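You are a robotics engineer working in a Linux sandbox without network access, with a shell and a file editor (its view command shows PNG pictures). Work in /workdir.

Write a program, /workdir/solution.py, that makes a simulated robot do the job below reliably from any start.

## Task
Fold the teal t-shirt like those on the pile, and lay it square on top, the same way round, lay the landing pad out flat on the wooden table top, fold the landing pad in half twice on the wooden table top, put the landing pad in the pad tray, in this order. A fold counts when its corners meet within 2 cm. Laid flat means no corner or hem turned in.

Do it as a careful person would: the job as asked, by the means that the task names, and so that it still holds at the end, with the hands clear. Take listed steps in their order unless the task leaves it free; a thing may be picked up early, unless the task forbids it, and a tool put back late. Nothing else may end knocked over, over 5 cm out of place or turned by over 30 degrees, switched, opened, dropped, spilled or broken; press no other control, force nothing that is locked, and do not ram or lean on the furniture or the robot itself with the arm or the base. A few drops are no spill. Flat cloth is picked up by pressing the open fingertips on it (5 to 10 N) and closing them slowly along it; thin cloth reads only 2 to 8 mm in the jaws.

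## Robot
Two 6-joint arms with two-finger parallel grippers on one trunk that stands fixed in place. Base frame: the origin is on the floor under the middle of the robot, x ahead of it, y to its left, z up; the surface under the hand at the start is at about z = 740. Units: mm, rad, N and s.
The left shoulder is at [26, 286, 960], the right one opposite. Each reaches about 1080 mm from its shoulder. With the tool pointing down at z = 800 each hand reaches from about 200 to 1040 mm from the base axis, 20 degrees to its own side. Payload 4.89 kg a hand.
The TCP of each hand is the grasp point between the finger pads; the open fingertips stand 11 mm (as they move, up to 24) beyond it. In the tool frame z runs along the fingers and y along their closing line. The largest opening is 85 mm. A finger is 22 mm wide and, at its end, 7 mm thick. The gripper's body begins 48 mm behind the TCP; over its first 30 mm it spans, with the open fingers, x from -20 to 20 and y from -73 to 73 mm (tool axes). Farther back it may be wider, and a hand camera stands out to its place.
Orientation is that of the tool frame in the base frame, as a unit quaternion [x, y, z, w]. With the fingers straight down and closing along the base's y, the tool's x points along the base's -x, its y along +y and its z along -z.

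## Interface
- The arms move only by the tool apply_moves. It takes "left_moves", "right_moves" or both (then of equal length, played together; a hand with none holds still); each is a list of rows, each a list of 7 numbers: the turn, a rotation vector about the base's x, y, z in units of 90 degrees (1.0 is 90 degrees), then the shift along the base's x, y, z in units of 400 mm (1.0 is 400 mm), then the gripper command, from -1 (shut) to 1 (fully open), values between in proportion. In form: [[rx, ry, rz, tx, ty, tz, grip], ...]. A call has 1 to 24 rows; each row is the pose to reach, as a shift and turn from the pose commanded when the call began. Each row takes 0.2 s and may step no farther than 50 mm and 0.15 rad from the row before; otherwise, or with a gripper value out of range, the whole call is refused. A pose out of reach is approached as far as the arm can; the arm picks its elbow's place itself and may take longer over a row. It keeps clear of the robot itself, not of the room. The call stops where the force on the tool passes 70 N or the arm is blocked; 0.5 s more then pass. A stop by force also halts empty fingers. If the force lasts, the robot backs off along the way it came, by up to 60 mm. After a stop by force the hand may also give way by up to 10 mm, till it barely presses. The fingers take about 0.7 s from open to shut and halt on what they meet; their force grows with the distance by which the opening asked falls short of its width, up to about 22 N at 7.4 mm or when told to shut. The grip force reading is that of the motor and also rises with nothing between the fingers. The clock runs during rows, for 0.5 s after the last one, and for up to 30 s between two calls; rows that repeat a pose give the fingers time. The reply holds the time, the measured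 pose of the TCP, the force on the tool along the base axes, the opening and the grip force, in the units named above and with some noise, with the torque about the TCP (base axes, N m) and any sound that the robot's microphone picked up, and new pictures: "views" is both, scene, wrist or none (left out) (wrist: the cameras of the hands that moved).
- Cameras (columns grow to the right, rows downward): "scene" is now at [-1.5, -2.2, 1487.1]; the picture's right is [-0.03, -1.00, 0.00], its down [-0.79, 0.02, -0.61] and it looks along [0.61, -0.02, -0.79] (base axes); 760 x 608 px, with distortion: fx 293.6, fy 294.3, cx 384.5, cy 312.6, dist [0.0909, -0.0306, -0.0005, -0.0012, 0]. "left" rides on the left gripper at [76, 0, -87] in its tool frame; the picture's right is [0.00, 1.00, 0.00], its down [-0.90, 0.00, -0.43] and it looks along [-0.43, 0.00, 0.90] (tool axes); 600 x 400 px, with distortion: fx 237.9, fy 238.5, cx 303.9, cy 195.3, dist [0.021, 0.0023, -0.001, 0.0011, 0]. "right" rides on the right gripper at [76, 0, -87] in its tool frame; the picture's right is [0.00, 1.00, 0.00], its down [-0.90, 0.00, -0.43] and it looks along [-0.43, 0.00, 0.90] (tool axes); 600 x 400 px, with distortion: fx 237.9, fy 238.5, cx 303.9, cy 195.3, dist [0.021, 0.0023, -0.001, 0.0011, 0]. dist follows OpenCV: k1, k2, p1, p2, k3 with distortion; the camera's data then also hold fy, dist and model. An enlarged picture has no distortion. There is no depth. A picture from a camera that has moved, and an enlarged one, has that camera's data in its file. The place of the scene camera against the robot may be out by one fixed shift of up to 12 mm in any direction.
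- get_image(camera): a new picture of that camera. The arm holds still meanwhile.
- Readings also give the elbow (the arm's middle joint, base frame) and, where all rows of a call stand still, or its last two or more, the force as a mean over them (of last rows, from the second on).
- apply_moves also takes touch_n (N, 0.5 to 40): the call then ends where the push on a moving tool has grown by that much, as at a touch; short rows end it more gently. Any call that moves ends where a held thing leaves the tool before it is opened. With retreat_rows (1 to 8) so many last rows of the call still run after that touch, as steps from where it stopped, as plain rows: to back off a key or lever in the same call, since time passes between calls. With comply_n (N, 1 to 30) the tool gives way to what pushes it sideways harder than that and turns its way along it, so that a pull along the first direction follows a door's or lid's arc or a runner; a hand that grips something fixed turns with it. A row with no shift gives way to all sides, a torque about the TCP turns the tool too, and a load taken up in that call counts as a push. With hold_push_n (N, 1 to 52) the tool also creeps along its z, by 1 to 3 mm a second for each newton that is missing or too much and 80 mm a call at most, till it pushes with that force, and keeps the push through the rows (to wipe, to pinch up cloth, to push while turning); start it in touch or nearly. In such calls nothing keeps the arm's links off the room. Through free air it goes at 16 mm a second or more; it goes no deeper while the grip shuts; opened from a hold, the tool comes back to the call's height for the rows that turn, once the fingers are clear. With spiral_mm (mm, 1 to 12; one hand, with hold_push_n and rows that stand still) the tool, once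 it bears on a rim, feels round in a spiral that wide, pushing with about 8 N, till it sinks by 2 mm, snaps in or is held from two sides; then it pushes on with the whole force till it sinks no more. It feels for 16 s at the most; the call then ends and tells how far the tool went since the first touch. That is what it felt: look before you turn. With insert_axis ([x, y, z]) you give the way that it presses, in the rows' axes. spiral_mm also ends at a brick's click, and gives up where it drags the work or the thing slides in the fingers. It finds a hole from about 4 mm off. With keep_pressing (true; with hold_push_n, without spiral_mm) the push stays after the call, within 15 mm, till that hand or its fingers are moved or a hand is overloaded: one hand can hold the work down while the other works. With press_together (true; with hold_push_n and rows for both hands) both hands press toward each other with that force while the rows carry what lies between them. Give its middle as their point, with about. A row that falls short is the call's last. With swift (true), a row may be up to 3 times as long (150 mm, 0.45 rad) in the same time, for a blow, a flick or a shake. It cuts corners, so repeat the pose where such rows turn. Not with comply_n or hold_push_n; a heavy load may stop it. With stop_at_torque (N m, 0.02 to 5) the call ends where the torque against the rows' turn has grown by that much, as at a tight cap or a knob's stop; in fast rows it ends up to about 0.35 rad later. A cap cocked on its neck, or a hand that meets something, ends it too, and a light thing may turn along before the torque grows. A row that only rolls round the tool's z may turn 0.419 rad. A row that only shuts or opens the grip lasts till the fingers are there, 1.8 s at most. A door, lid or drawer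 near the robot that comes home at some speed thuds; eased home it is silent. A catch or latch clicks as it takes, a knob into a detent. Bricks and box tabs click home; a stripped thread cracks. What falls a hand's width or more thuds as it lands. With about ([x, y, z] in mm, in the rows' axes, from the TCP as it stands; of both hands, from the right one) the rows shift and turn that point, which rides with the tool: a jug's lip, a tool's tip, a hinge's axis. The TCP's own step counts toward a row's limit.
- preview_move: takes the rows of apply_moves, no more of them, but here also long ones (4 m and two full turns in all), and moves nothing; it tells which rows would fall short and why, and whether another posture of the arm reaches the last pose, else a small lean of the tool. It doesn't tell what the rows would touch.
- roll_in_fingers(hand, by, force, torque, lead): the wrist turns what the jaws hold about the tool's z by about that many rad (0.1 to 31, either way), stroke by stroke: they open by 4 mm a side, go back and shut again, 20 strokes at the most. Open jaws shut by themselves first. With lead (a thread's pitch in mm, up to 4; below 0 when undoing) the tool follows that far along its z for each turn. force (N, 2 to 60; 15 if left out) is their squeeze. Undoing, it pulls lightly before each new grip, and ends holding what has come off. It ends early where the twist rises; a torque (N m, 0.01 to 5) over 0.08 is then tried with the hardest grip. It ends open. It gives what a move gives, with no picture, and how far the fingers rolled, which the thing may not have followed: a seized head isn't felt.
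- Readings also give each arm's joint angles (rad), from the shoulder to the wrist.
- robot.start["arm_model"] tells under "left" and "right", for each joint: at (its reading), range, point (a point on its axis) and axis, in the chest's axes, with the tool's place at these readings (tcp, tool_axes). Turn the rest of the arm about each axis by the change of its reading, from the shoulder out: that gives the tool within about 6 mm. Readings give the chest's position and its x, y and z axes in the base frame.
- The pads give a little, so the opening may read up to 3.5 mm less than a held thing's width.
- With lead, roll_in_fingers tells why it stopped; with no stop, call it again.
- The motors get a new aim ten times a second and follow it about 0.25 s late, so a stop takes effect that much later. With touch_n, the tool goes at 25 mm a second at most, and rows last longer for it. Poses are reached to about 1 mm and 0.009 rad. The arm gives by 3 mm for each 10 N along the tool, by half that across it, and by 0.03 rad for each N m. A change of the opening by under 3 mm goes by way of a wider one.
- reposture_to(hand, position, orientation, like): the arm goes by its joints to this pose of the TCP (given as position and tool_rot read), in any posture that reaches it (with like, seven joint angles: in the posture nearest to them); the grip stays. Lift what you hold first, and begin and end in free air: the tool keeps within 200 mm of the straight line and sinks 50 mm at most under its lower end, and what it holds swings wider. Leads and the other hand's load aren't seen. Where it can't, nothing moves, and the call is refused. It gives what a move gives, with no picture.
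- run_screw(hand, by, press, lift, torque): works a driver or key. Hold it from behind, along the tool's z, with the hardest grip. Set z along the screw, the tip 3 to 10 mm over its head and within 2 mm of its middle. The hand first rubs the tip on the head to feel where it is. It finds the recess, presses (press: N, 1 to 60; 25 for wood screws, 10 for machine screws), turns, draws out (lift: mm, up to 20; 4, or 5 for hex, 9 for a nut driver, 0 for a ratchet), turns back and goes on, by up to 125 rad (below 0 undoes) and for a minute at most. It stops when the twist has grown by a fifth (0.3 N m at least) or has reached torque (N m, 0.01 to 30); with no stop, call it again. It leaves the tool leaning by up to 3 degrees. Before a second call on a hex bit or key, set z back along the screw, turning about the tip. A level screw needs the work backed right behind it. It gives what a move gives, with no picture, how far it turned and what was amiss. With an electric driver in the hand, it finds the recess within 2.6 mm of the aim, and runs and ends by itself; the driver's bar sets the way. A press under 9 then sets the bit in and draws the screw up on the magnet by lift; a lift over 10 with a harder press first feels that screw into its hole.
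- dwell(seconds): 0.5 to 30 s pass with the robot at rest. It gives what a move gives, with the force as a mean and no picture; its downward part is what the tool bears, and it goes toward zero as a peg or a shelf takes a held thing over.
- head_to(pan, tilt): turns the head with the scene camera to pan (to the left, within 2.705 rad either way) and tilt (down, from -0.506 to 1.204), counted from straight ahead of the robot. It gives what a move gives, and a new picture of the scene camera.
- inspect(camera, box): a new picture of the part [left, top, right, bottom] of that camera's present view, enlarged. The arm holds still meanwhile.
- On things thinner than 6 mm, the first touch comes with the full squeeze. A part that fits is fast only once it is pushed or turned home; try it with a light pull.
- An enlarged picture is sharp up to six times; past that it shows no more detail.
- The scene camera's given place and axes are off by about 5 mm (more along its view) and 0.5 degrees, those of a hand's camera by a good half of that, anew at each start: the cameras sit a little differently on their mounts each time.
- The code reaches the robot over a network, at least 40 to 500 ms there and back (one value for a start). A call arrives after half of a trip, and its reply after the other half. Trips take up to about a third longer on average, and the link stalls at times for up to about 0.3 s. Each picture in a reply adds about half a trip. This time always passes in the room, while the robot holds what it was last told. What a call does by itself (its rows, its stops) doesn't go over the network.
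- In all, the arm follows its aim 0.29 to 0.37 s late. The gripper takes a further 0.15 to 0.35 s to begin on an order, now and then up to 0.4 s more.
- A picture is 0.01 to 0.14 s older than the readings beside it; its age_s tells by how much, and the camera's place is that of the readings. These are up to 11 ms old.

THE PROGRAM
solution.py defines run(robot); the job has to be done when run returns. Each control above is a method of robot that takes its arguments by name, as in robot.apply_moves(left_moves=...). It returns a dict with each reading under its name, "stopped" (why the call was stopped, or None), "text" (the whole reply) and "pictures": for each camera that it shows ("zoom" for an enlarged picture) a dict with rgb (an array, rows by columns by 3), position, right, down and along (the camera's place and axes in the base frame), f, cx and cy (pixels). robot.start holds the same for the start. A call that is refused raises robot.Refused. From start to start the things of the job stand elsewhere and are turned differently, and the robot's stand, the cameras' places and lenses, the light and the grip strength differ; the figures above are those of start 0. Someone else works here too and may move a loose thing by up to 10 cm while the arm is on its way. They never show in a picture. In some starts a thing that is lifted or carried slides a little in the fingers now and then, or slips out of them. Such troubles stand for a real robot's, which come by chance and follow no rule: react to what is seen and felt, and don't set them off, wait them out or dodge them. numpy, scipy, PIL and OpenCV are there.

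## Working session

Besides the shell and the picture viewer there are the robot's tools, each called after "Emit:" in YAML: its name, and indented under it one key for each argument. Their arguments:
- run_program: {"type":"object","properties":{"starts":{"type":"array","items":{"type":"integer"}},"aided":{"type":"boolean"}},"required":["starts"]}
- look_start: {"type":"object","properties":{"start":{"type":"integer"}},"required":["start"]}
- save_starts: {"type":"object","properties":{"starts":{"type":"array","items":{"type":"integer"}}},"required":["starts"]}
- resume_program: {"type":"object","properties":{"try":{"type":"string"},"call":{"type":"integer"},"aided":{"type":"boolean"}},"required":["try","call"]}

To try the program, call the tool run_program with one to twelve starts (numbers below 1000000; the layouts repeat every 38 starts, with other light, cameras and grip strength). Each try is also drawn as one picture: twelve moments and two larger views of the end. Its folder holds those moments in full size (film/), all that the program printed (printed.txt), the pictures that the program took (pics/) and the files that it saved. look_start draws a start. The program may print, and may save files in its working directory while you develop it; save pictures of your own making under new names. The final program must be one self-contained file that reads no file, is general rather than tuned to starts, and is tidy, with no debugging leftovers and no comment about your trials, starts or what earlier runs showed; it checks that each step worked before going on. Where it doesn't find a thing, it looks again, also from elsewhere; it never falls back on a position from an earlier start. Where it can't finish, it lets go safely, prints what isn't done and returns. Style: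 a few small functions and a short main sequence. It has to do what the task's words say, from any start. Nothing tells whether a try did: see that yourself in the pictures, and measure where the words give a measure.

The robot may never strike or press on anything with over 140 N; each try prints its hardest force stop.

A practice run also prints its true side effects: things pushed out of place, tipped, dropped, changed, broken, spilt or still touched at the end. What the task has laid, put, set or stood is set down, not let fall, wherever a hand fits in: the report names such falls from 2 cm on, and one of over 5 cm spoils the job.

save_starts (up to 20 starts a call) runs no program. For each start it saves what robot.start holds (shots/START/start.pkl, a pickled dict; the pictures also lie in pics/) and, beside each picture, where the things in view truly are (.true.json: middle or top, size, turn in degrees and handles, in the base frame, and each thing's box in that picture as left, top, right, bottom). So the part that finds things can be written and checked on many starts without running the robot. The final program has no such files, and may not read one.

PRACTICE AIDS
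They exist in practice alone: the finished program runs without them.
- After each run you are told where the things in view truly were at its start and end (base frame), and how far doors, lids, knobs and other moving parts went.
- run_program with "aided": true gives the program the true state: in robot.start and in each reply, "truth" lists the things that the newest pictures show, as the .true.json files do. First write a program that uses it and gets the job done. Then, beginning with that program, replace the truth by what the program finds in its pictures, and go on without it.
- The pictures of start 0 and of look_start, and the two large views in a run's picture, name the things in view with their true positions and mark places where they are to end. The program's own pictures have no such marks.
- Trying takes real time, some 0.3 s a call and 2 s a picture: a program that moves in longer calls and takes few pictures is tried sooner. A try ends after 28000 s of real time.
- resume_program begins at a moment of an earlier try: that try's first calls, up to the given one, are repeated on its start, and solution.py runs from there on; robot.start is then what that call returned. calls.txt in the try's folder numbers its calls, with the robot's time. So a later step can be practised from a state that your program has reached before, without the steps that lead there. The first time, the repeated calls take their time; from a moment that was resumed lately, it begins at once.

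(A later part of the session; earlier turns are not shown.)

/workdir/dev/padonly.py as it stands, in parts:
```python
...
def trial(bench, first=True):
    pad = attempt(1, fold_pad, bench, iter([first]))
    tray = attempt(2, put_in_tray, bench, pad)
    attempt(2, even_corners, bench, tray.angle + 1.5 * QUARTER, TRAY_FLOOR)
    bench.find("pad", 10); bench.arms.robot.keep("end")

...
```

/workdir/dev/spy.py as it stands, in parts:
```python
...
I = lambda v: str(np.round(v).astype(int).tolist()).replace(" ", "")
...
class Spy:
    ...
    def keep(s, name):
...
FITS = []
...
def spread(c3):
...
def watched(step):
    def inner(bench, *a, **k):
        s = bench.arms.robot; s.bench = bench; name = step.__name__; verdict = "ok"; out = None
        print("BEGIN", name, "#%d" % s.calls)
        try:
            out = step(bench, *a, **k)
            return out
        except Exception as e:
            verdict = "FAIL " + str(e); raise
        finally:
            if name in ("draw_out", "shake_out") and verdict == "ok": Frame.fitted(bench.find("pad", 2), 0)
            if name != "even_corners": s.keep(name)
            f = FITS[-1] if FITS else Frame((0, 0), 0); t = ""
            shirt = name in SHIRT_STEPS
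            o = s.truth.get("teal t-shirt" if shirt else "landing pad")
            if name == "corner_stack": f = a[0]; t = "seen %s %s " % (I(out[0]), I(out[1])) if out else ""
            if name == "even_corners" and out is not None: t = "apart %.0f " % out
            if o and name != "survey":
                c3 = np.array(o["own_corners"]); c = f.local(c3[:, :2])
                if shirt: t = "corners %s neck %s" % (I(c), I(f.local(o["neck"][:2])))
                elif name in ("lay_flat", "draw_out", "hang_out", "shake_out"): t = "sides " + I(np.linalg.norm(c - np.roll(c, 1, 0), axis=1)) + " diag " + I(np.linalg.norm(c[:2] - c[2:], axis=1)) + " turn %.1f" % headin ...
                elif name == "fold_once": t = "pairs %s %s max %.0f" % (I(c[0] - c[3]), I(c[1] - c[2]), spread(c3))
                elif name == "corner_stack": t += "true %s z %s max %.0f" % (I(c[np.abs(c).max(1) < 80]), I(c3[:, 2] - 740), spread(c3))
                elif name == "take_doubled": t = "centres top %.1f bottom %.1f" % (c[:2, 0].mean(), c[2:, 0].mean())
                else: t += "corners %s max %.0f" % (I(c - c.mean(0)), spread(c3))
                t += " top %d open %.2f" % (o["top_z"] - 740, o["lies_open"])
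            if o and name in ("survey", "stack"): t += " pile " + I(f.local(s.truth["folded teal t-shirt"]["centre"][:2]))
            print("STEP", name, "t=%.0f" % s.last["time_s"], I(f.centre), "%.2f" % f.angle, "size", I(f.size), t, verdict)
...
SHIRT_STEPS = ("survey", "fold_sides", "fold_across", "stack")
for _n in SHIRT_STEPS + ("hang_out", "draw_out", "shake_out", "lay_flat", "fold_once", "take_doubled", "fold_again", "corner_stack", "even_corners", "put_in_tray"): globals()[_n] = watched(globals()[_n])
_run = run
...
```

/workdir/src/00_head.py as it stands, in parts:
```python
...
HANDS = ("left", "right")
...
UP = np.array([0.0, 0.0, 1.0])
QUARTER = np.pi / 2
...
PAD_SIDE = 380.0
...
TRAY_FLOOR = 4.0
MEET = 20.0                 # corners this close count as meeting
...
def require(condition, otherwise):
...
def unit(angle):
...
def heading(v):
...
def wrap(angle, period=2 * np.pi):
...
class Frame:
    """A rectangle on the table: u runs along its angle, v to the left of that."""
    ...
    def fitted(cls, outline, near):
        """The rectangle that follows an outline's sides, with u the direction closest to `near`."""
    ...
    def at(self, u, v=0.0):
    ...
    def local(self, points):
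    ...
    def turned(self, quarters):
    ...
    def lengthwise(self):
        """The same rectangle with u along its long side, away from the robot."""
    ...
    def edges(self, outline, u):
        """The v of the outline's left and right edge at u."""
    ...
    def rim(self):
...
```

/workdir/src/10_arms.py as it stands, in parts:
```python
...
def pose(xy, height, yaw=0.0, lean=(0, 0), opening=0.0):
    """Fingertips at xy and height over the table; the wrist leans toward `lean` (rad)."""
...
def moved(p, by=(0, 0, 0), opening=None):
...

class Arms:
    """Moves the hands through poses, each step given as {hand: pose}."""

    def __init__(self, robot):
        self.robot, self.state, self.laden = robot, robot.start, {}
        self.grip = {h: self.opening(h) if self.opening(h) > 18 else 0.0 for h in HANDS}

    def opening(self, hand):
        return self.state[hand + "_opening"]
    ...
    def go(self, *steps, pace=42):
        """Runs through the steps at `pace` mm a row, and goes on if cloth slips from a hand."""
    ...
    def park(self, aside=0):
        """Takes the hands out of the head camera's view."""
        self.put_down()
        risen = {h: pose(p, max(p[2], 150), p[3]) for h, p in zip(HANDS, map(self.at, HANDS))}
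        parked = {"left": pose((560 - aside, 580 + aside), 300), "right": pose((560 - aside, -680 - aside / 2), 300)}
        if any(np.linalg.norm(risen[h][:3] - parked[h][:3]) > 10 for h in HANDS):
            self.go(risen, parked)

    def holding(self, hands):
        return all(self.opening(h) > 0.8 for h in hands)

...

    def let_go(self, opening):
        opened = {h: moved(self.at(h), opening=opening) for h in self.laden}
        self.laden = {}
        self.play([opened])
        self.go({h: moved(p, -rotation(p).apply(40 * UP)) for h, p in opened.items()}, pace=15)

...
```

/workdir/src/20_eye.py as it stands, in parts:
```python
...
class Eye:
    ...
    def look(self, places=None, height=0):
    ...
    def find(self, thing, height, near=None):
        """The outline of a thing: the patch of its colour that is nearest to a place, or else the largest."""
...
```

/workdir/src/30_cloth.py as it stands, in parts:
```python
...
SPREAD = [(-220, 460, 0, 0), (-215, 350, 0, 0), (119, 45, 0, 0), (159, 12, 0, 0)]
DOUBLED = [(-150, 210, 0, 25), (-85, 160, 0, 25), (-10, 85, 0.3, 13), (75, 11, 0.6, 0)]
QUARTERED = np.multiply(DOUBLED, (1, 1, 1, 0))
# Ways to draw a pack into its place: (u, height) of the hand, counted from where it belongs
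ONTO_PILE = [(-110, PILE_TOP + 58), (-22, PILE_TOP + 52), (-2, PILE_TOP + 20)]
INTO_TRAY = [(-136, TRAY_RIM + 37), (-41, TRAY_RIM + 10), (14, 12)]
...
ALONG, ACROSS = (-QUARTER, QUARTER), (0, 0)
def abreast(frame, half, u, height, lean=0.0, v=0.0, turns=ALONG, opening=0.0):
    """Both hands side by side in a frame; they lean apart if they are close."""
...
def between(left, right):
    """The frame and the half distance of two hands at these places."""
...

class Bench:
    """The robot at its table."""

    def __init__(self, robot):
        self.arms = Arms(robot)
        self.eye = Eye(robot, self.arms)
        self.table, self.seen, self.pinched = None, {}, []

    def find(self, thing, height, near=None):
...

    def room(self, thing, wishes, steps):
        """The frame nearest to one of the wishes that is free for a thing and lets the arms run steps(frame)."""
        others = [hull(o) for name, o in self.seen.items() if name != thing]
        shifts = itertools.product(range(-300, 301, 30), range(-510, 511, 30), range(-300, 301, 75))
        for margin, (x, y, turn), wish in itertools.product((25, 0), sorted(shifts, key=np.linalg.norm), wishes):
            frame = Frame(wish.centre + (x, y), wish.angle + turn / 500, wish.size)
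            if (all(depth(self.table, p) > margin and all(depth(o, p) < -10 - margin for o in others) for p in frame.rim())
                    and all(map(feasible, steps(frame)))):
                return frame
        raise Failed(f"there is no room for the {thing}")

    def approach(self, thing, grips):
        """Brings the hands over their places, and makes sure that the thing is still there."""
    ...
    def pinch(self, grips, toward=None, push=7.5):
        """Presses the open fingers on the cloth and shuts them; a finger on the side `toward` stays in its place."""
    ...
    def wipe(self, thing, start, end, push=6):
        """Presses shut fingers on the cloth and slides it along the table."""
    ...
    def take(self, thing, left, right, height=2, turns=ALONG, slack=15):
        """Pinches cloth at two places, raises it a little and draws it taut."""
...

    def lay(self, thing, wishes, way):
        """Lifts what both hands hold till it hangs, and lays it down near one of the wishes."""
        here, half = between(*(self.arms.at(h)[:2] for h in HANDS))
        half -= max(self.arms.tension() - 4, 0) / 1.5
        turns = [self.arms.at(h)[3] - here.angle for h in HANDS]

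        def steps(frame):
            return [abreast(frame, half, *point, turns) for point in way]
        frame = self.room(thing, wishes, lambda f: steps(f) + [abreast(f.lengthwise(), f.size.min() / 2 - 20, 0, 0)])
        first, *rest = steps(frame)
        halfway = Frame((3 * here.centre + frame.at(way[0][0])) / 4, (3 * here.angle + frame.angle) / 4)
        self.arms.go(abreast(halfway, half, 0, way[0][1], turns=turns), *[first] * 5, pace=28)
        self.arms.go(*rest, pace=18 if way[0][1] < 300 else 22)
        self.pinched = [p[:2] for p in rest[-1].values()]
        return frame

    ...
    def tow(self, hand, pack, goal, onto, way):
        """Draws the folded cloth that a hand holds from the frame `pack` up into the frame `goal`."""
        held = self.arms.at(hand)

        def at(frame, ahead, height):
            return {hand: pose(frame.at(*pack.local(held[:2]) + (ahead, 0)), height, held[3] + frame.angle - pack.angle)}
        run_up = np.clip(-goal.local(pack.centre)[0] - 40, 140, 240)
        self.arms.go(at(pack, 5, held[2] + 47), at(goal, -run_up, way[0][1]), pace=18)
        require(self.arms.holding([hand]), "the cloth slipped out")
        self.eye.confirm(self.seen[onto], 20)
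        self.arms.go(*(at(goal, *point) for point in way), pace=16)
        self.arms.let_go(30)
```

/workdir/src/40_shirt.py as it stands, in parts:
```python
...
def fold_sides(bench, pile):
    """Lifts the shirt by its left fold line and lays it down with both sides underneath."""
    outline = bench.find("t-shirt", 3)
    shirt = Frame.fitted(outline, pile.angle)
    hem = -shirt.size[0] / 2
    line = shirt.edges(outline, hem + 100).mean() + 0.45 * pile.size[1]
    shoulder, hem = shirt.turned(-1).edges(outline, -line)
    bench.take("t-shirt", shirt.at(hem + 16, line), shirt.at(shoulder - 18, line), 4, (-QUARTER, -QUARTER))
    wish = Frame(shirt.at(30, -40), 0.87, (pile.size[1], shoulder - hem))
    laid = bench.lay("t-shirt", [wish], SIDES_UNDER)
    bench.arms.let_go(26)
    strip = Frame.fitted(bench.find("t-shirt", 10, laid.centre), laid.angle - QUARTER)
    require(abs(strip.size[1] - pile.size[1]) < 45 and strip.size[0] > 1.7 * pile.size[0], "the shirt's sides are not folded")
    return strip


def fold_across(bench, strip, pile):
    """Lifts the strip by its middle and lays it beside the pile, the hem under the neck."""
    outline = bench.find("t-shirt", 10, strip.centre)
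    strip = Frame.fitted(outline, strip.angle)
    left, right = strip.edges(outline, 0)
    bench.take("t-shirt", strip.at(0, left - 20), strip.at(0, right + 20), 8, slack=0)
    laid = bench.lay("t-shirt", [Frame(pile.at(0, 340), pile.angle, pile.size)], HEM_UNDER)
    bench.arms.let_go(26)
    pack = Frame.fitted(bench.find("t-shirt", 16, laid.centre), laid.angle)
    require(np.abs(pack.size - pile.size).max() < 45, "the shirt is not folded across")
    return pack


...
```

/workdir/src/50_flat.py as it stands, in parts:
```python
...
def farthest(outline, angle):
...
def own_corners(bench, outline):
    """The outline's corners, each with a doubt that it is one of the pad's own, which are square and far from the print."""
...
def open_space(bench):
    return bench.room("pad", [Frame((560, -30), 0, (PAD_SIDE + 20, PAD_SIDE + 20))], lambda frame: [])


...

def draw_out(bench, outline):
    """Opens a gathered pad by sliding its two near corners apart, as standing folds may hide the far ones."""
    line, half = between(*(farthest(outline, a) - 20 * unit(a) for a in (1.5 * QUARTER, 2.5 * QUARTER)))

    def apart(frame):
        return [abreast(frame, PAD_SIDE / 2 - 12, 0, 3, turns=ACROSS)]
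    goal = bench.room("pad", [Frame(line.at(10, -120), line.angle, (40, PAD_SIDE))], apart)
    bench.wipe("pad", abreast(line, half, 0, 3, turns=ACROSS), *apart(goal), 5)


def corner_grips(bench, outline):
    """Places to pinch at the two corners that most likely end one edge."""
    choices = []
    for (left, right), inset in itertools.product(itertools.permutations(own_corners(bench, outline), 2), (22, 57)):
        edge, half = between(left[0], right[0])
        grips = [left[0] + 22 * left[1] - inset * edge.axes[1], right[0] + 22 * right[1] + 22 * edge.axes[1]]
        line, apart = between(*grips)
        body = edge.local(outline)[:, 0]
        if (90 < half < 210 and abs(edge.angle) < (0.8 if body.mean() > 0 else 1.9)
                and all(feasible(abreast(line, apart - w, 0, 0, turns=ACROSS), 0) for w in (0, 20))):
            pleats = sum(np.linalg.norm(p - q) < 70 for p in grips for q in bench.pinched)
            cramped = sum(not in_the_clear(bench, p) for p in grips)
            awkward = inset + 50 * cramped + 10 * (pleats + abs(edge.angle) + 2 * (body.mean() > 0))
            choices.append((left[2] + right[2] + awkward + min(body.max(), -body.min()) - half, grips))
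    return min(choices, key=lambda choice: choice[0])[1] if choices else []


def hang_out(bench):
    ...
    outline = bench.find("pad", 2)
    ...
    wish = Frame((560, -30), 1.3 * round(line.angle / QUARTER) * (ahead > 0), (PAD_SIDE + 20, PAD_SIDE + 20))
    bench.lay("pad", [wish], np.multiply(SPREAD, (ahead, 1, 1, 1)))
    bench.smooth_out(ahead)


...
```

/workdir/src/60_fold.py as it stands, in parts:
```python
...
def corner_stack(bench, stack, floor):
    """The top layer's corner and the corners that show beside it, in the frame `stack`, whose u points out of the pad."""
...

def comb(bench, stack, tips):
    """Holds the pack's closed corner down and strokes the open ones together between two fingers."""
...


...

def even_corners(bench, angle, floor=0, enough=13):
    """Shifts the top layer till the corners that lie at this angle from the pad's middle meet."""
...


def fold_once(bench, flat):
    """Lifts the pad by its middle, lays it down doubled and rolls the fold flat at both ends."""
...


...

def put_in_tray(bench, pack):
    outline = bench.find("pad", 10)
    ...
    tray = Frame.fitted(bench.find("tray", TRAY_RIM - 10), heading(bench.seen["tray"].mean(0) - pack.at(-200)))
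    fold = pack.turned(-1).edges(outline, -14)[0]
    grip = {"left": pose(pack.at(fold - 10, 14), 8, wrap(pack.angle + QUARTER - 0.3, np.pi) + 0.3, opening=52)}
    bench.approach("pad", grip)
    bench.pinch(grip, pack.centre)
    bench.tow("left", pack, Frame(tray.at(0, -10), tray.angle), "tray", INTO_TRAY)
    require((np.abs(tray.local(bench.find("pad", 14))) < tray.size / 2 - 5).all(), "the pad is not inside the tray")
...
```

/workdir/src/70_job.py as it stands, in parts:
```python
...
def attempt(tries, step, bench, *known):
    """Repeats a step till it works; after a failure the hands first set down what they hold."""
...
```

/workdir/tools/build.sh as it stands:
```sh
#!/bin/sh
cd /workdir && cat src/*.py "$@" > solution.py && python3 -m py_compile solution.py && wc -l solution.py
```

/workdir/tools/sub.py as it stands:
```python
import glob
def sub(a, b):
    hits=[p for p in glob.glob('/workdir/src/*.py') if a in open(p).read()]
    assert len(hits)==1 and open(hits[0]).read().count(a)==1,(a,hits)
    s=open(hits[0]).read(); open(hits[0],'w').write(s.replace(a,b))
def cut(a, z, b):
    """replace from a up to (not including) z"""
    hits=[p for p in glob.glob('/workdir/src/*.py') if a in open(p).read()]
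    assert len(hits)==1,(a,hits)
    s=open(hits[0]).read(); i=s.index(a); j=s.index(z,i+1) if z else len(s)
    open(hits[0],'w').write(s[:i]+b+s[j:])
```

View /workdir/my/m.png

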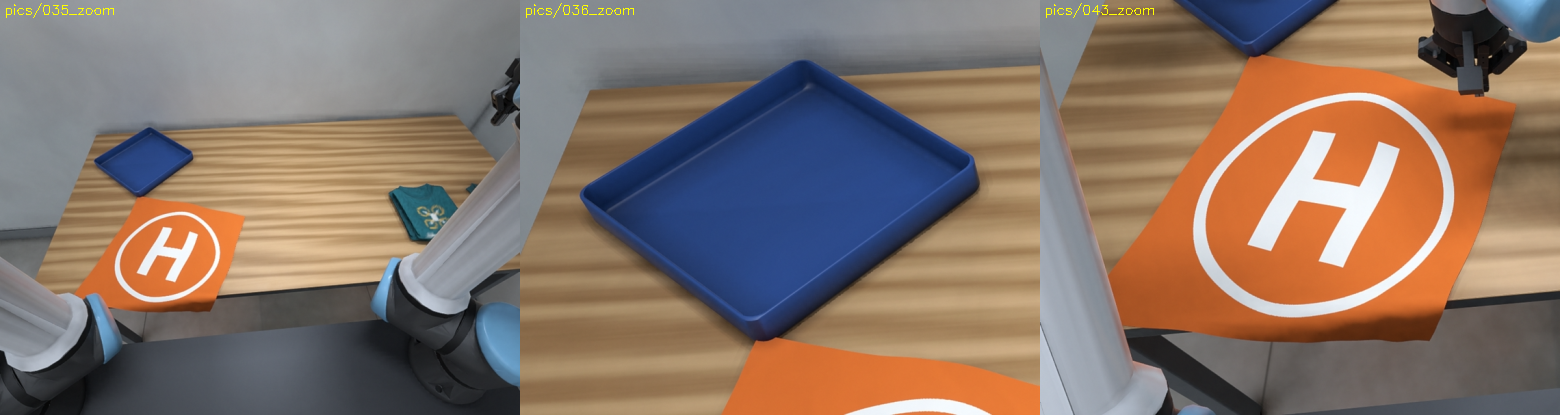

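```bash
cd /workdir && cp src/60_fold.py old/60_fold_midline.py && python3 - <<'E'
exec(open('tools/sub.py').read())
cut('def comb(','def even_corners(','')
cut('def fold_once(','def put_in_tray','''def swing(frame, half, turn):
    """The left hand on its way round the middle of the first fold."""
    height = np.interp(turn, (0, 0.35, 2.6, np.pi), (11, HIGH, HIGH, 24))
    lean = np.interp(turn, (0, 0.5), (0.6, -0.5))
    spoke = Frame(frame.at(-75 - 15 * np.sin(turn) + END[0] * turn / np.pi, END[1] * turn / np.pi), frame.angle + QUARTER - turn)
    return {"left": pose(spoke.at(np.sqrt(half ** 2 - height ** 2)), height, spoke.angle, lean * spoke.axes[1]),
            "right": parked("right")}


HIGH, END = 60, (0, 0)


def fold_once(bench):
    """Lifts the pad by its middle and lays it down doubled; the left hand keeps hold of its end of the fold."""
    outline = bench.find("pad", 2)
    flat = Frame.fitted(outline, 0)
    left, right = flat.edges(outline, 0)
    bench.take("pad", flat.at(-5, left - 17), flat.at(1, right + 17), turns=(QUARTER, QUARTER))
    laid = bench.lay("pad", Frame((560, 0), -0.5, (PAD_SIDE / 2, PAD_SIDE)), DOUBLED,
                     lambda frame: [swing(frame, 175, turn) for turn in (1, 2, 3)])
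    require(bench.arms.holding(HANDS), "the cloth slipped out")
    bench.arms.let_go(26, ["right"])
    bench.arms.go({"right": moved(bench.arms.at("right"), 100 * UP)}, {"right": parked("right")})
    return laid


def fold_again(bench, laid):
    """Leads the held end of the fold round to the other end, which rolls one half over onto the other."""
    half = laid.local(bench.arms.at("left")[:2])[1]
    bench.arms.go(*(swing(laid, half, turn) for turn in np.linspace(0, np.pi, 19)[1:]), pace=20)
    bench.arms.let_go(26)
    return Frame.fitted(bench.find("pad", 10), laid.angle + QUARTER)


def fold_pad(bench, first):
    if not next(first, False):
        attempt(3, shake_out, bench)
    attempt(4, lay_flat, bench)
    pack = fold_again(bench, attempt(3, fold_once, bench))
    require(np.abs(pack.size - PAD_SIDE / 2).max() < 28, "the folds came out askew")
    require(attempt(3, even_corners, bench, pack.angle + 2.5 * QUARTER) < MEET, "the corners do not meet")
    return pack


''')
cut('    fold = pack.turned(-1).edges(outline, -14)[0]','    bench.approach("pad", grip)\n    bench.pinch(grip, pack.centre)','''    fold = pack.turned(-1).edges(outline, 0)[0]
    grip = {"left": pose(pack.at(fold - 4), 8, pack.angle - QUARTER, opening=44)}
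''')
sub('bench.tow("left", pack, Frame(tray.at(0, -10), tray.angle), "tray", INTO_TRAY)','bench.tow("left", pack, tray, "tray", INTO_TRAY)')
sub('- 40, 140, 240)','- 40, 140, 300)')
sub('tray.angle + 1.5 * QUARTER, TRAY_FLOOR','tray.angle + 2.5 * QUARTER, TRAY_FLOOR')
cut('DOUBLED = [','# Ways to draw','DOUBLED = [(150, 210, 0, 0), (85, 160, 0, 0), (10, 85, -0.3, 0), (-75, 11, -0.6, 0)]\n')
# single wish
sub('''def room(self, thing, wishes, steps):
        """The frame nearest to one of the wishes that''','''def room(self, thing, wish, steps):
        """The frame nearest to the wish that''')
sub('for margin, (x, y, turn), wish in itertools.product((25, 0), sorted(shifts, key=np.linalg.norm), wishes):','for margin, (x, y, turn) in itertools.product((25, 0), sorted(shifts, key=np.linalg.norm)):')
sub('''def lay(self, thing, wishes, way):
        """Lifts what both hands hold till it hangs, and lays it down near one of the wishes."""''','''def lay(self, thing, wish, way, next_steps=halving):
        """Lifts what both hands hold till it hangs, and lays it down near the wish, in reach for the next steps."""''')
sub('self.room(thing, wishes, lambda f: steps(f) + [abreast(f.lengthwise(), f.size.min() / 2 - 20, 0, 0)])','self.room(thing, wish, lambda f: steps(f) + next_steps(f))')
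sub('class Bench:','''def halving(frame):
    """Both hands at the line that halves a rectangle."""
    return [abreast(frame.lengthwise(), frame.size.min() / 2 - 20, 0, 0)]


class Bench:''')
sub('bench.lay("t-shirt", [wish], ','bench.lay("t-shirt", wish, ')
sub('[Frame(pile.at(0, 340), pile.angle, pile.size)]','Frame(pile.at(0, 340), pile.angle, pile.size)')
sub('bench.room("pad", [Frame((560, -30), 0, (PAD_SIDE + 20, PAD_SIDE + 20))], ','bench.room("pad", Frame((560, -30), 0, (PAD_SIDE + 20, PAD_SIDE + 20)), ')
sub('bench.lay("pad", [wish], ','bench.lay("pad", wish, ')
cut('def draw_out(','def corner_grips','''def draw_out(bench, outline):
    """Opens a gathered pad by sliding its near corners apart, and then the ends of a diagonal."""
    line, half = between(*(farthest(outline, a) - 20 * unit(a) for a in (1.5 * QUARTER, 2.5 * QUARTER)))

    def apart(frame):
        return [abreast(frame, PAD_SIDE / 2 - 12, 0, 3, turns=ACROSS)]
    goal = bench.room("pad", Frame(line.at(10, -120), line.angle, (40, PAD_SIDE)), apart)
    bench.wipe("pad", abreast(line, half, 0, 3, turns=ACROSS), *apart(goal), 5)
    outline = bench.find("pad", 2)
    near, far = (farthest(outline, a) - inset * unit(a) for a, inset in ((1.5 * QUARTER, 20), (-0.27 * QUARTER, 38)))
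    bench.wipe("pad", *({"left": pose(near, 3), "right": pose(p, 5)} for p in (far, near + 470 * unit(heading(far - near)))), 5)


''')
sub('for (left, right), inset in itertools.product(itertools.permutations(own_corners(bench, outline), 2), (22, 57)):','for left, right in itertools.permutations(own_corners(bench, outline), 2):')
sub('- inset * edge.axes[1]','- 22 * edge.axes[1]')
sub('awkward = inset + 50','awkward = 50')
# parking, letting go
sub('class Arms:','''def parked(hand, aside=0):
    return pose((560 - aside, 580 + aside if hand == "left" else -680 - aside / 2), 300)


class Arms:''')
cut('        parked = {"left"','    def holding','''        if any(np.linalg.norm((risen[h] - parked(h, aside))[:3]) > 10 for h in HANDS):
            self.go(risen, {h: parked(h, aside) for h in HANDS})

''')
sub('''    def let_go(self, opening):
        opened = {h: moved(self.at(h), opening=opening) for h in self.laden}
        self.laden = {}
''','''    def let_go(self, opening, hands=HANDS):
        opened = {h: moved(self.at(h), opening=opening) for h in self.laden if h in hands}
        self.laden = {h: self.at(h) for h in self.laden if h not in hands}
''')
E
sed -i 's/"take_doubled", "fold_again"/"fold_again"/' dev/spy.py
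python3 - <<'E'
p='/workdir/dev/spy.py'; s=open(p).read()
s=s.replace('''else: t += "corners %s max %.0f" % (I(c - c.mean(0)), spread(c3))''','''else: t += "up %s max %.0f" % (I(c[[2, 3, 0]] - c[1]), spread(c3))''')
s=s.replace('''            if name != "even_corners": s.keep(name)''','''            if name == "fold_once" and verdict == "ok": bench.eye.look(out.rim()); FITS.append(out.turned(1))
            if name != "even_corners": s.keep(name)''')
s=s.replace('I(c[np.abs(c).max(1) < 80]), I(c3[:, 2] - 740)','I(c[[1, 2, 3, 0]]), I(c3[[1, 2, 3, 0], 2] - 740)')
open(p,'w').write(s)
E
sed -i 's/tray.angle + 1.5/tray.angle + 2.5/' dev/padonly.py
cat > dev/x.py <<'E'

STARTS = [76, 78, 79, 77, 83, 84, 85, 86, 88, 90, 98, 102]
VAR = STARTS.index(K) if K in STARTS else 0; BUDGET = 400
DOUBLED = np.add(DOUBLED, np.outer((25, 25, 13, 0), (0, 0, 0, -(VAR % 3))))
END = [(0, 0), (0, 6)][VAR % 2]
def looked(bench, angle, floor):
    stack = Frame(farthest(bench.find("pad", floor + 3), angle), angle)
    bench.arms.go({"left": pose(stack.at(-35), 140, wrap(angle - np.pi), opening=60)})
    corner_stack(bench, stack, floor)
def trial(bench):
    print("VAR drift", VAR % 3, END)
    pack = attempt(1, fold_pad, bench, iter([True]))
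    looked(bench, pack.angle + 2.5 * QUARTER, 0)
    tray = attempt(1, put_in_tray, bench, pack)
    looked(bench, tray.angle + 2.5 * QUARTER, 4)
def even_corners(*a): return 0
E
tools/build.sh dev/spy.py dev/padonly.py dev/x.py
```

```text
1057 solution.py
```

Emit:
run_program:
  starts: [76,78,79,77,83,84,85,86,88,90,98,102]
  aided: true

```text
start 76: the program ran to its end; ended at 187 s after 104 calls; force stops 0; side effects: none; picture: runs/053_start76/film.png
truly, at the start (base frame, mm): teal t-shirt middle [606.0, -300.0, 742.0], its own corners (two of the hem, then the upper outer ends) [[375.0, -133.0, 742.0], [375.0, -466.0, 742.0], [721.0, -552.0, 743.0], [721.0, -47.0, 743.0]], the middle of its top edge [809.0, -300.0, 742.0], 100% lying open; landing pad middle [520.0, 118.0, 741.0], its own corners [[302.0, 285.0, 731.0], [355.0, -93.0, 741.0], [729.0, -44.0, 744.0], [675.0, 334.0, 741.0]], 100% lying open; wooden table top top [705.0, -300.0, 740.0], turned -90.0 degrees; pad tray top [910.0, 336.0, 744.0], turned -171.0 degrees
truly, at the end (base frame, mm): teal t-shirt middle [537.0, -924.0, 777.0], its own corners (two of the hem, then the upper outer ends) [[490.0, -909.0, 742.0], [468.0, -930.0, 742.0], [535.0, -971.0, 741.0], [516.0, -878.0, 741.0]], the middle of its top edge [616.0, -961.0, 742.0], 18% lying open; landing pad middle [909.0, 353.0, 749.0], its own corners [[812.0, 266.0, 750.0], [828.0, 261.0, 745.0], [813.0, 268.0, 747.0], [826.0, 267.0, 748.0]], 26% lying open; wooden table top top [705.0, -300.0, 740.0], turned -90.0 degrees; pad tray top [910.0, 336.0, 744.0], turned -171.0 degrees; pad tray middle [910.0, 336.0, 757.0], turned -171.0 degrees; folded teal t-shirt middle [545.0, -704.0, 771.0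], turned -89.0 degrees; folded teal t-shirt middle [555.0, -700.0, 750.0], turned -91.0 degrees

start 78: the program ran to its end; ended at 224 s after 104 calls; force stops 0; side effects: none; picture: runs/053_start78/film.png
truly, at the start (base frame, mm): teal t-shirt middle [506.0, -150.0, 742.0], its own corners (two of the hem, then the upper outer ends) [[275.0, 17.0, 742.0], [275.0, -317.0, 742.0], [621.0, -402.0, 743.0], [621.0, 102.0, 743.0]], the middle of its top edge [709.0, -150.0, 742.0], 100% lying open; landing pad middle [399.0, 246.0, 740.0], its own corners [[210.0, 445.0, 731.0], [207.0, 63.0, 728.0], [581.0, 54.0, 747.0], [586.0, 435.0, 741.0]], 100% lying open; wooden table top top [605.0, -150.0, 740.0], turned -90.0 degrees; pad tray top [803.0, 288.0, 744.0], turned -163.0 degrees; pad tray middle [803.0, 288.0, 757.0], turned -163.0 degrees; folded teal t-shirt middle [445.0, -555.0, 771.0], turned -89.0 degrees; folded teal t-shirt middle [455.0, -551.0, 750.0], turned -91.0 degrees
truly, at the end (base frame, mm): teal t-shirt middle [426.0, -791.0, 776.0], its own corners (two of the hem, then the upper outer ends) [[365.0, -765.0, 742.0], [332.0, -840.0, 742.0], [407.0, -835.0, 741.0], [413.0, -715.0, 741.0]], the middle of its top edge [491.0, -796.0, 741.0], 20% lying open; landing pad middle [804.0, 296.0, 749.0], its own corners [[746.0, 187.0, 751.0], [735.0, 193.0, 745.0], [720.0, 197.0, 746.0], [741.0, 194.0, 748.0]], 28% lying open; wooden table top top [605.0, -150.0, 740.0], turned -90.0 degrees; pad tray top [803.0, 288.0, 744.0], turned -163.0 degrees; pad tray middle [803.0, 288.0, 757.0], turned -163.0 degrees; folded teal t-shirt middle [445.0, -555.0, 771.0], turned -89.0 degrees; folded teal t-shirt middle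 [455.0, -551.0, 750.0], turned -91.0 degrees

start 79: the program ran to its end; ended at 215 s after 104 calls; force stops 0; side effects: none; picture: runs/053_start79/film.png
truly, at the start (base frame, mm): teal t-shirt middle [606.0, -150.0, 742.0], its own corners (two of the hem, then the upper outer ends) [[375.0, 17.0, 742.0], [375.0, -316.0, 742.0], [721.0, -402.0, 743.0], [721.0, 102.0, 743.0]], the middle of its top edge [809.0, -150.0, 742.0], 100% lying open; landing pad middle [483.0, 261.0, 739.0], its own corners [[313.0, 435.0, 686.0], [313.0, 56.0, 731.0], [686.0, 92.0, 748.0], [644.0, 471.0, 741.0]], 100% lying open; wooden table top top [705.0, -150.0, 740.0], turned -90.0 degrees; pad tray top [868.0, 253.0, 744.0], turned 1.0 degrees; pad tray middle [868.0, 253.0, 757.0], turned 1.0 degrees; folded teal t-shirt middle [545.0, -555.0, 771.0], turned -89.0 degrees; folded teal t-shirt middle [555.0, -551.0, 750.0], turned -91.0 degrees
truly, at the end (base frame, mm): teal t-shirt middle [545.0, -787.0, 776.0], its own corners (two of the hem, then the upper outer ends) [[462.0, -744.0, 741.0], [440.0, -828.0, 742.0], [559.0, -875.0, 741.0], [521.0, -745.0, 741.0]], the middle of its top edge [555.0, -740.0, 748.0], 19% lying open; landing pad middle [852.0, 262.0, 749.0], its own corners [[927.0, 155.0, 752.0], [924.0, 166.0, 745.0], [919.0, 150.0, 745.0], [920.0, 164.0, 748.0]], 27% lying open; wooden table top top [705.0, -150.0, 740.0], turned -90.0 degrees; pad tray top [868.0, 253.0, 744.0], turned 0.0 degrees; pad tray middle [868.0, 253.0, 757.0], turned 0.0 degrees; folded teal t-shirt middle [545.0, -555.0, 771.0], turned -89.0 degrees; folded teal t-shirt middle [555.0, -551.0, 750.0], turned -91.0 degrees

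start 77: the program ran to its end; ended at 244 s after 121 calls; force stops 0; side effects: none; picture: runs/053_start77/film.png
truly, at the start (base frame, mm): teal t-shirt middle [456.0, -250.0, 742.0], its own corners (two of the hem, then the upper outer ends) [[225.0, -83.0, 742.0], [225.0, -416.0, 742.0], [571.0, -502.0, 743.0], [571.0, 2.0, 743.0]], the middle of its top edge [659.0, -250.0, 742.0], 100% lying open; landing pad middle [353.0, 119.0, 755.0], its own corners [[246.0, 233.0, 754.0], [243.0, 23.0, 741.0], [459.0, 27.0, 741.0], [457.0, 218.0, 741.0]], 35% lying open; wooden table top top [555.0, -250.0, 740.0], turned -90.0 degrees; pad tray top [665.0, 365.0, 744.0], turned -89.0 degrees; pad tray middle [665.0, 365.0, 757.0], turned -89.0 degrees
truly, at the end (base frame, mm): teal t-shirt middle [380.0, -882.0, 774.0], its own corners (two of the hem, then the upper outer ends) [[313.0, -835.0, 742.0], [346.0, -966.0, 741.0], [426.0, -960.0, 741.0], [378.0, -840.0, 741.0]], the middle of its top edge [398.0, -839.0, 745.0], 21% lying open; landing pad middle [656.0, 376.0, 748.0], its own corners [[745.0, 280.0, 753.0], [740.0, 290.0, 745.0], [736.0, 271.0, 745.0], [748.0, 302.0, 749.0]], 28% lying open; wooden table top top [555.0, -250.0, 740.0], turned -90.0 degrees; pad tray top [665.0, 365.0, 744.0], turned -89.0 degrees; pad tray middle [665.0, 365.0, 757.0], turned -89.0 degrees; folded teal t-shirt middle [395.0, -655.0, 771.0], turned -89.0 degrees; folded teal t-shirt middle [405.0, -651.0, 750.0], turned -91.0 degrees

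start 83: the program ran to its end; ended at 219 s after 111 calls; force stops 0; side effects: none; picture: runs/053_start83/film.png
truly, at the start (base frame, mm): teal t-shirt middle [556.0, -200.0, 742.0], its own corners (two of the hem, then the upper outer ends) [[325.0, -33.0, 742.0], [325.0, -366.0, 742.0], [671.0, -452.0, 743.0], [671.0, 52.0, 743.0]], the middle of its top edge [759.0, -200.0, 742.0], 100% lying open; landing pad middle [432.0, 218.0, 739.0], its own corners [[259.0, 431.0, 727.0], [267.0, 52.0, 686.0], [598.0, 13.0, 749.0], [631.0, 393.0, 741.0]], 99% lying open; wooden table top top [655.0, -200.0, 740.0], turned -90.0 degrees; pad tray top [787.0, 396.0, 744.0], turned 6.0 degrees; pad tray middle [787.0, 396.0, 757.0], turned 6.0 degrees
truly, at the end (base frame, mm): teal t-shirt middle [493.0, -828.0, 775.0], its own corners (two of the hem, then the upper outer ends) [[422.0, -809.0, 742.0], [413.0, -898.0, 742.0], [482.0, -892.0, 741.0], [485.0, -779.0, 741.0]], the middle of its top edge [544.0, -896.0, 748.0], 19% lying open; landing pad middle [776.0, 414.0, 750.0], its own corners [[875.0, 328.0, 751.0], [865.0, 338.0, 745.0], [871.0, 326.0, 747.0], [872.0, 345.0, 748.0]], 26% lying open; wooden table top top [655.0, -200.0, 740.0], turned -90.0 degrees; pad tray top [786.0, 396.0, 744.0], turned 6.0 degrees; pad tray middle [786.0, 396.0, 757.0], turned 6.0 degrees; folded teal t-shirt middle [495.0, -605.0, 771.0], turned -89.0 degrees; folded teal t-shirt middle [505.0, -601.0, 750.0], turned -91.0 degrees

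start 84: the program ran to its end; ended at 218 s after 112 calls; force stops 0; side effects: none; picture: runs/053_start84/film.png
truly, at the start (base frame, mm): teal t-shirt middle [506.0, -250.0, 742.0], its own corners (two of the hem, then the upper outer ends) [[275.0, -83.0, 742.0], [275.0, -416.0, 742.0], [621.0, -502.0, 743.0], [621.0, 2.0, 743.0]], the middle of its top edge [709.0, -250.0, 742.0], 100% lying open; landing pad middle [379.0, 159.0, 738.0], its own corners [[212.0, 336.0, 685.0], [209.0, -44.0, 726.0], [580.0, -13.0, 748.0], [543.0, 367.0, 741.0]], 98% lying open; wooden table top top [605.0, -250.0, 740.0], turned -90.0 degrees; pad tray top [732.0, 375.0, 744.0], turned -18.0 degrees; pad tray middle [732.0, 375.0, 757.0], turned -18.0 degrees
truly, at the end (base frame, mm): teal t-shirt middle [449.0, -885.0, 772.0], its own corners (two of the hem, then the upper outer ends) [[377.0, -865.0, 742.0], [349.0, -934.0, 742.0], [431.0, -934.0, 741.0], [432.0, -856.0, 741.0]], the middle of its top edge [550.0, -853.0, 742.0], 19% lying open; landing pad middle [740.0, 386.0, 749.0], its own corners [[820.0, 284.0, 749.0], [794.0, 283.0, 745.0], [798.0, 266.0, 745.0], [813.0, 291.0, 748.0]], 28% lying open; wooden table top top [605.0, -250.0, 740.0], turned -90.0 degrees; pad tray top [732.0, 375.0, 744.0], turned -18.0 degrees; pad tray middle [732.0, 375.0, 757.0], turned -18.0 degrees; folded teal t-shirt middle [445.0, -655.0, 771.0], turned -89.0 degrees; folded teal t-shirt middle [455.0, -651.0, 750.0], turned -91.0 degrees

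start 85: the program ran to its end; ended at 213 s after 113 calls; force stops 0; side effects: none; picture: runs/053_start85/film.png
truly, at the start (base frame, mm): teal t-shirt middle [556.0, -200.0, 742.0], its own corners (two of the hem, then the upper outer ends) [[325.0, -33.0, 742.0], [325.0, -367.0, 742.0], [671.0, -452.0, 743.0], [671.0, 52.0, 743.0]], the middle of its top edge [759.0, -200.0, 742.0], 100% lying open; landing pad middle [457.0, 218.0, 740.0], its own corners [[319.0, 458.0, 741.0], [259.0, 90.0, 690.0], [587.0, -12.0, 747.0], [684.0, 356.0, 741.0]], 100% lying open; wooden table top top [655.0, -200.0, 740.0], turned -90.0 degrees; pad tray top [830.0, 377.0, 744.0], turned 174.0 degrees; pad tray middle [830.0, 377.0, 757.0], turned 174.0 degrees
truly, at the end (base frame, mm): teal t-shirt middle [483.0, -835.0, 777.0], its own corners (two of the hem, then the upper outer ends) [[410.0, -816.0, 741.0], [401.0, -893.0, 742.0], [494.0, -915.0, 741.0], [474.0, -803.0, 741.0]], the middle of its top edge [506.0, -783.0, 743.0], 18% lying open; landing pad middle [814.0, 388.0, 749.0], its own corners [[878.0, 272.0, 750.0], [880.0, 285.0, 745.0], [870.0, 270.0, 746.0], [871.0, 286.0, 748.0]], 27% lying open; wooden table top top [655.0, -200.0, 740.0], turned -90.0 degrees; pad tray top [830.0, 377.0, 744.0], turned 173.0 degrees; pad tray middle [830.0, 377.0, 757.0], turned 173.0 degrees; folded teal t-shirt middle [495.0, -605.0, 771.0], turned -89.0 degrees; folded teal t-shirt middle [505.0, -601.0, 750.0], turned -91.0 degrees

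start 86: the program ran to its end; ended at 188 s after 102 calls; force stops 0; side effects: none; picture: runs/053_start86/film.png
truly, at the start (base frame, mm): teal t-shirt middle [606.0, -100.0, 742.0], its own corners (two of the hem, then the upper outer ends) [[375.0, 67.0, 742.0], [375.0, -266.0, 742.0], [721.0, -352.0, 743.0], [721.0, 152.0, 743.0]], the middle of its top edge [809.0, -100.0, 742.0], 100% lying open; landing pad middle [505.0, 331.0, 741.0], its own corners [[309.0, 525.0, 733.0], [315.0, 143.0, 738.0], [692.0, 144.0, 749.0], [686.0, 526.0, 741.0]], 100% lying open; wooden table top top [705.0, -100.0, 740.0], turned -90.0 degrees; pad tray top [856.0, 327.0, 744.0], turned -1.0 degrees; folded teal t-shirt middle [545.0, -505.0, 771.0], turned -89.0 degrees; folded teal t-shirt middle [555.0, -501.0, 750.0], turned -91.0 degrees; pad tray middle [856.0, 327.0, 757.0], turned -1.0 degrees
truly, at the end (base frame, mm): teal t-shirt middle [532.0, -730.0, 776.0], its own corners (two of the hem, then the upper outer ends) [[466.0, -728.0, 742.0], [458.0, -794.0, 742.0], [549.0, -810.0, 741.0], [524.0, -709.0, 741.0]], the middle of its top edge [545.0, -661.0, 742.0], 18% lying open; landing pad middle [838.0, 341.0, 750.0], its own corners [[926.0, 244.0, 750.0], [898.0, 239.0, 745.0], [894.0, 222.0, 745.0], [910.0, 249.0, 748.0]], 27% lying open; wooden table top top [705.0, -100.0, 740.0], turned -90.0 degrees; pad tray top [856.0, 327.0, 744.0], turned -1.0 degrees; pad tray middle [856.0, 327.0, 757.0], turned -1.0 degrees; folded teal t-shirt middle [545.0, -505.0, 771.0], turned -89.0 degrees; folded teal t-shirt middle [555.0, -501.0, 750.0], turned -91.0 degrees

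start 88: the program ran to its end; ended at 223 s after 126 calls; force stops 0; side effects: none; picture: runs/053_start88/film.png
truly, at the start (base frame, mm): teal t-shirt middle [656.0, -200.0, 742.0], its own corners (two of the hem, then the upper outer ends) [[425.0, -33.0, 742.0], [425.0, -367.0, 742.0], [771.0, -452.0, 743.0], [771.0, 52.0, 743.0]], the middle of its top edge [859.0, -200.0, 742.0], 100% lying open; landing pad middle [559.0, 209.0, 741.0], its own corners [[356.0, 395.0, 732.0], [376.0, 14.0, 741.0], [754.0, 30.0, 752.0], [732.0, 410.0, 741.0]], 100% lying open; wooden table top top [755.0, -200.0, 740.0], turned -90.0 degrees; pad tray top [894.0, 444.0, 744.0], turned -5.0 degrees; pad tray middle [894.0, 444.0, 757.0], turned -5.0 degrees; folded teal t-shirt middle [595.0, -605.0, 771.0], turned -89.0 degrees; folded teal t-shirt middle [605.0, -601.0, 750.0], turned -91.0 degrees
truly, at the end (base frame, mm): teal t-shirt middle [599.0, -842.0, 771.0], its own corners (two of the hem, then the upper outer ends) [[519.0, -764.0, 742.0], [522.0, -841.0, 742.0], [599.0, -890.0, 741.0], [579.0, -774.0, 741.0]], the middle of its top edge [637.0, -813.0, 742.0], 20% lying open; landing pad middle [613.0, -44.0, 742.0], its own corners [[437.0, 92.0, 741.0], [449.0, -182.0, 741.0], [784.0, -235.0, 756.0], [790.0, 131.0, 761.0]], 96% lying open; wooden table top top [755.0, -200.0, 740.0], turned -90.0 degrees; pad tray top [894.0, 444.0, 744.0], turned -5.0 degrees; folded teal t-shirt middle [595.0, -605.0, 771.0], turned -89.0 degrees; folded teal t-shirt middle [605.0, -601.0, 750.0], turned -91.0 degrees

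start 90: the program ran to its end; ended at 229 s after 121 calls; force stops 0; side effects: none; picture: runs/053_start90/film.png
truly, at the start (base frame, mm): teal t-shirt middle [556.0, -100.0, 742.0], its own corners (two of the hem, then the upper outer ends) [[325.0, 67.0, 742.0], [325.0, -266.0, 742.0], [671.0, -352.0, 743.0], [671.0, 152.0, 743.0]], the middle of its top edge [759.0, -100.0, 742.0], 100% lying open; landing pad middle [453.0, 269.0, 755.0], its own corners [[346.0, 383.0, 754.0], [343.0, 173.0, 741.0], [559.0, 177.0, 741.0], [557.0, 368.0, 741.0]], 35% lying open; wooden table top top [655.0, -100.0, 740.0], turned -90.0 degrees; pad tray top [738.0, 490.0, 744.0], turned -5.0 degrees; pad tray middle [738.0, 490.0, 757.0], turned -5.0 degrees; folded teal t-shirt middle [495.0, -505.0, 771.0], turned -89.0 degrees
truly, at the end (base frame, mm): teal t-shirt middle [485.0, -726.0, 772.0], its own corners (two of the hem, then the upper outer ends) [[418.0, -723.0, 741.0], [403.0, -780.0, 742.0], [477.0, -794.0, 741.0], [443.0, -664.0, 741.0]], the middle of its top edge [594.0, -749.0, 742.0], 21% lying open; landing pad middle [736.0, 500.0, 748.0], its own corners [[816.0, 399.0, 753.0], [818.0, 407.0, 745.0], [807.0, 390.0, 745.0], [820.0, 423.0, 748.0]], 27% lying open; wooden table top top [655.0, -100.0, 740.0], turned -90.0 degrees; pad tray top [738.0, 490.0, 744.0], turned -5.0 degrees; pad tray middle [738.0, 490.0, 757.0], turned -5.0 degrees; folded teal t-shirt middle [495.0, -505.0, 771.0], turned -89.0 degrees; folded teal t-shirt middle [505.0, -501.0, 750.0], turned -91.0 degrees

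start 98: the program ran to its end; ended at 191 s after 112 calls; force stops 0; side effects: none; picture: runs/053_start98/film.png
truly, at the start (base frame, mm): teal t-shirt middle [656.0, -250.0, 742.0], its own corners (two of the hem, then the upper outer ends) [[425.0, -83.0, 742.0], [425.0, -416.0, 742.0], [771.0, -502.0, 743.0], [771.0, 3.0, 743.0]], the middle of its top edge [859.0, -250.0, 742.0], 100% lying open; landing pad middle [545.0, 165.0, 739.0], its own corners [[396.0, 399.0, 741.0], [366.0, 26.0, 683.0], [683.0, -58.0, 753.0], [764.0, 313.0, 741.0]], 100% lying open; wooden table top top [755.0, -250.0, 740.0], turned -90.0 degrees; pad tray top [905.0, 350.0, 744.0], turned 34.0 degrees; pad tray middle [905.0, 350.0, 757.0], turned 34.0 degrees; folded teal t-shirt middle [595.0, -654.0, 771.0], turned -89.0 degrees; folded teal t-shirt middle [605.0, -650.0, 750.0], turned -91.0 degrees
truly, at the end (base frame, mm): teal t-shirt middle [592.0, -853.0, 768.0], its own corners (two of the hem, then the upper outer ends) [[540.0, -783.0, 742.0], [528.0, -872.0, 741.0], [589.0, -885.0, 741.0], [573.0, -777.0, 741.0]], the middle of its top edge [714.0, -830.0, 745.0], 22% lying open; landing pad middle [907.0, 347.0, 748.0], its own corners [[893.0, 219.0, 750.0], [891.0, 231.0, 745.0], [876.0, 226.0, 746.0], [880.0, 224.0, 747.0]], 28% lying open; wooden table top top [755.0, -250.0, 740.0], turned -90.0 degrees; pad tray top [905.0, 350.0, 744.0], turned 34.0 degrees; pad tray middle [905.0, 350.0, 757.0], turned 34.0 degrees; folded teal t-shirt middle [595.0, -654.0, 771.0], turned -89.0 degrees; folded teal t-shirt middle [605.0, -650.0, 750.0], turned -91.0 degrees

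start 102: the program ran to its end; ended at 199 s after 105 calls; force stops 0; side effects: none; picture: runs/053_start102/film.png
truly, at the start (base frame, mm): teal t-shirt middle [656.0, -150.0, 742.0], its own corners (two of the hem, then the upper outer ends) [[425.0, 17.0, 742.0], [425.0, -316.0, 742.0], [771.0, -402.0, 743.0], [771.0, 102.0, 743.0]], the middle of its top edge [859.0, -150.0, 742.0], 100% lying open; landing pad middle [526.0, 272.0, 737.0], its own corners [[388.0, 513.0, 741.0], [364.0, 145.0, 656.0], [652.0, 39.0, 741.0], [752.0, 408.0, 741.0]], 98% lying open; wooden table top top [755.0, -150.0, 740.0], turned -90.0 degrees; pad tray top [966.0, 351.0, 744.0], turned 84.0 degrees; pad tray middle [966.0, 351.0, 757.0], turned 84.0 degrees
truly, at the end (base frame, mm): teal t-shirt middle [587.0, -786.0, 772.0], its own corners (two of the hem, then the upper outer ends) [[522.0, -780.0, 742.0], [468.0, -815.0, 742.0], [593.0, -894.0, 741.0], [559.0, -749.0, 741.0]], the middle of its top edge [668.0, -806.0, 742.0], 20% lying open; landing pad middle [955.0, 366.0, 749.0], its own corners [[1020.0, 251.0, 750.0], [1019.0, 262.0, 745.0], [1009.0, 251.0, 746.0], [1010.0, 260.0, 748.0]], 27% lying open; wooden table top top [755.0, -150.0, 740.0], turned -90.0 degrees; pad tray top [966.0, 351.0, 744.0], turned 84.0 degrees; pad tray middle [966.0, 351.0, 757.0], turned 84.0 degrees; folded teal t-shirt middle [595.0, -555.0, 771.0], turned -89.0 degrees; folded teal t-shirt middle [605.0, -551.0, 750.0], turned -91.0 degrees
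```

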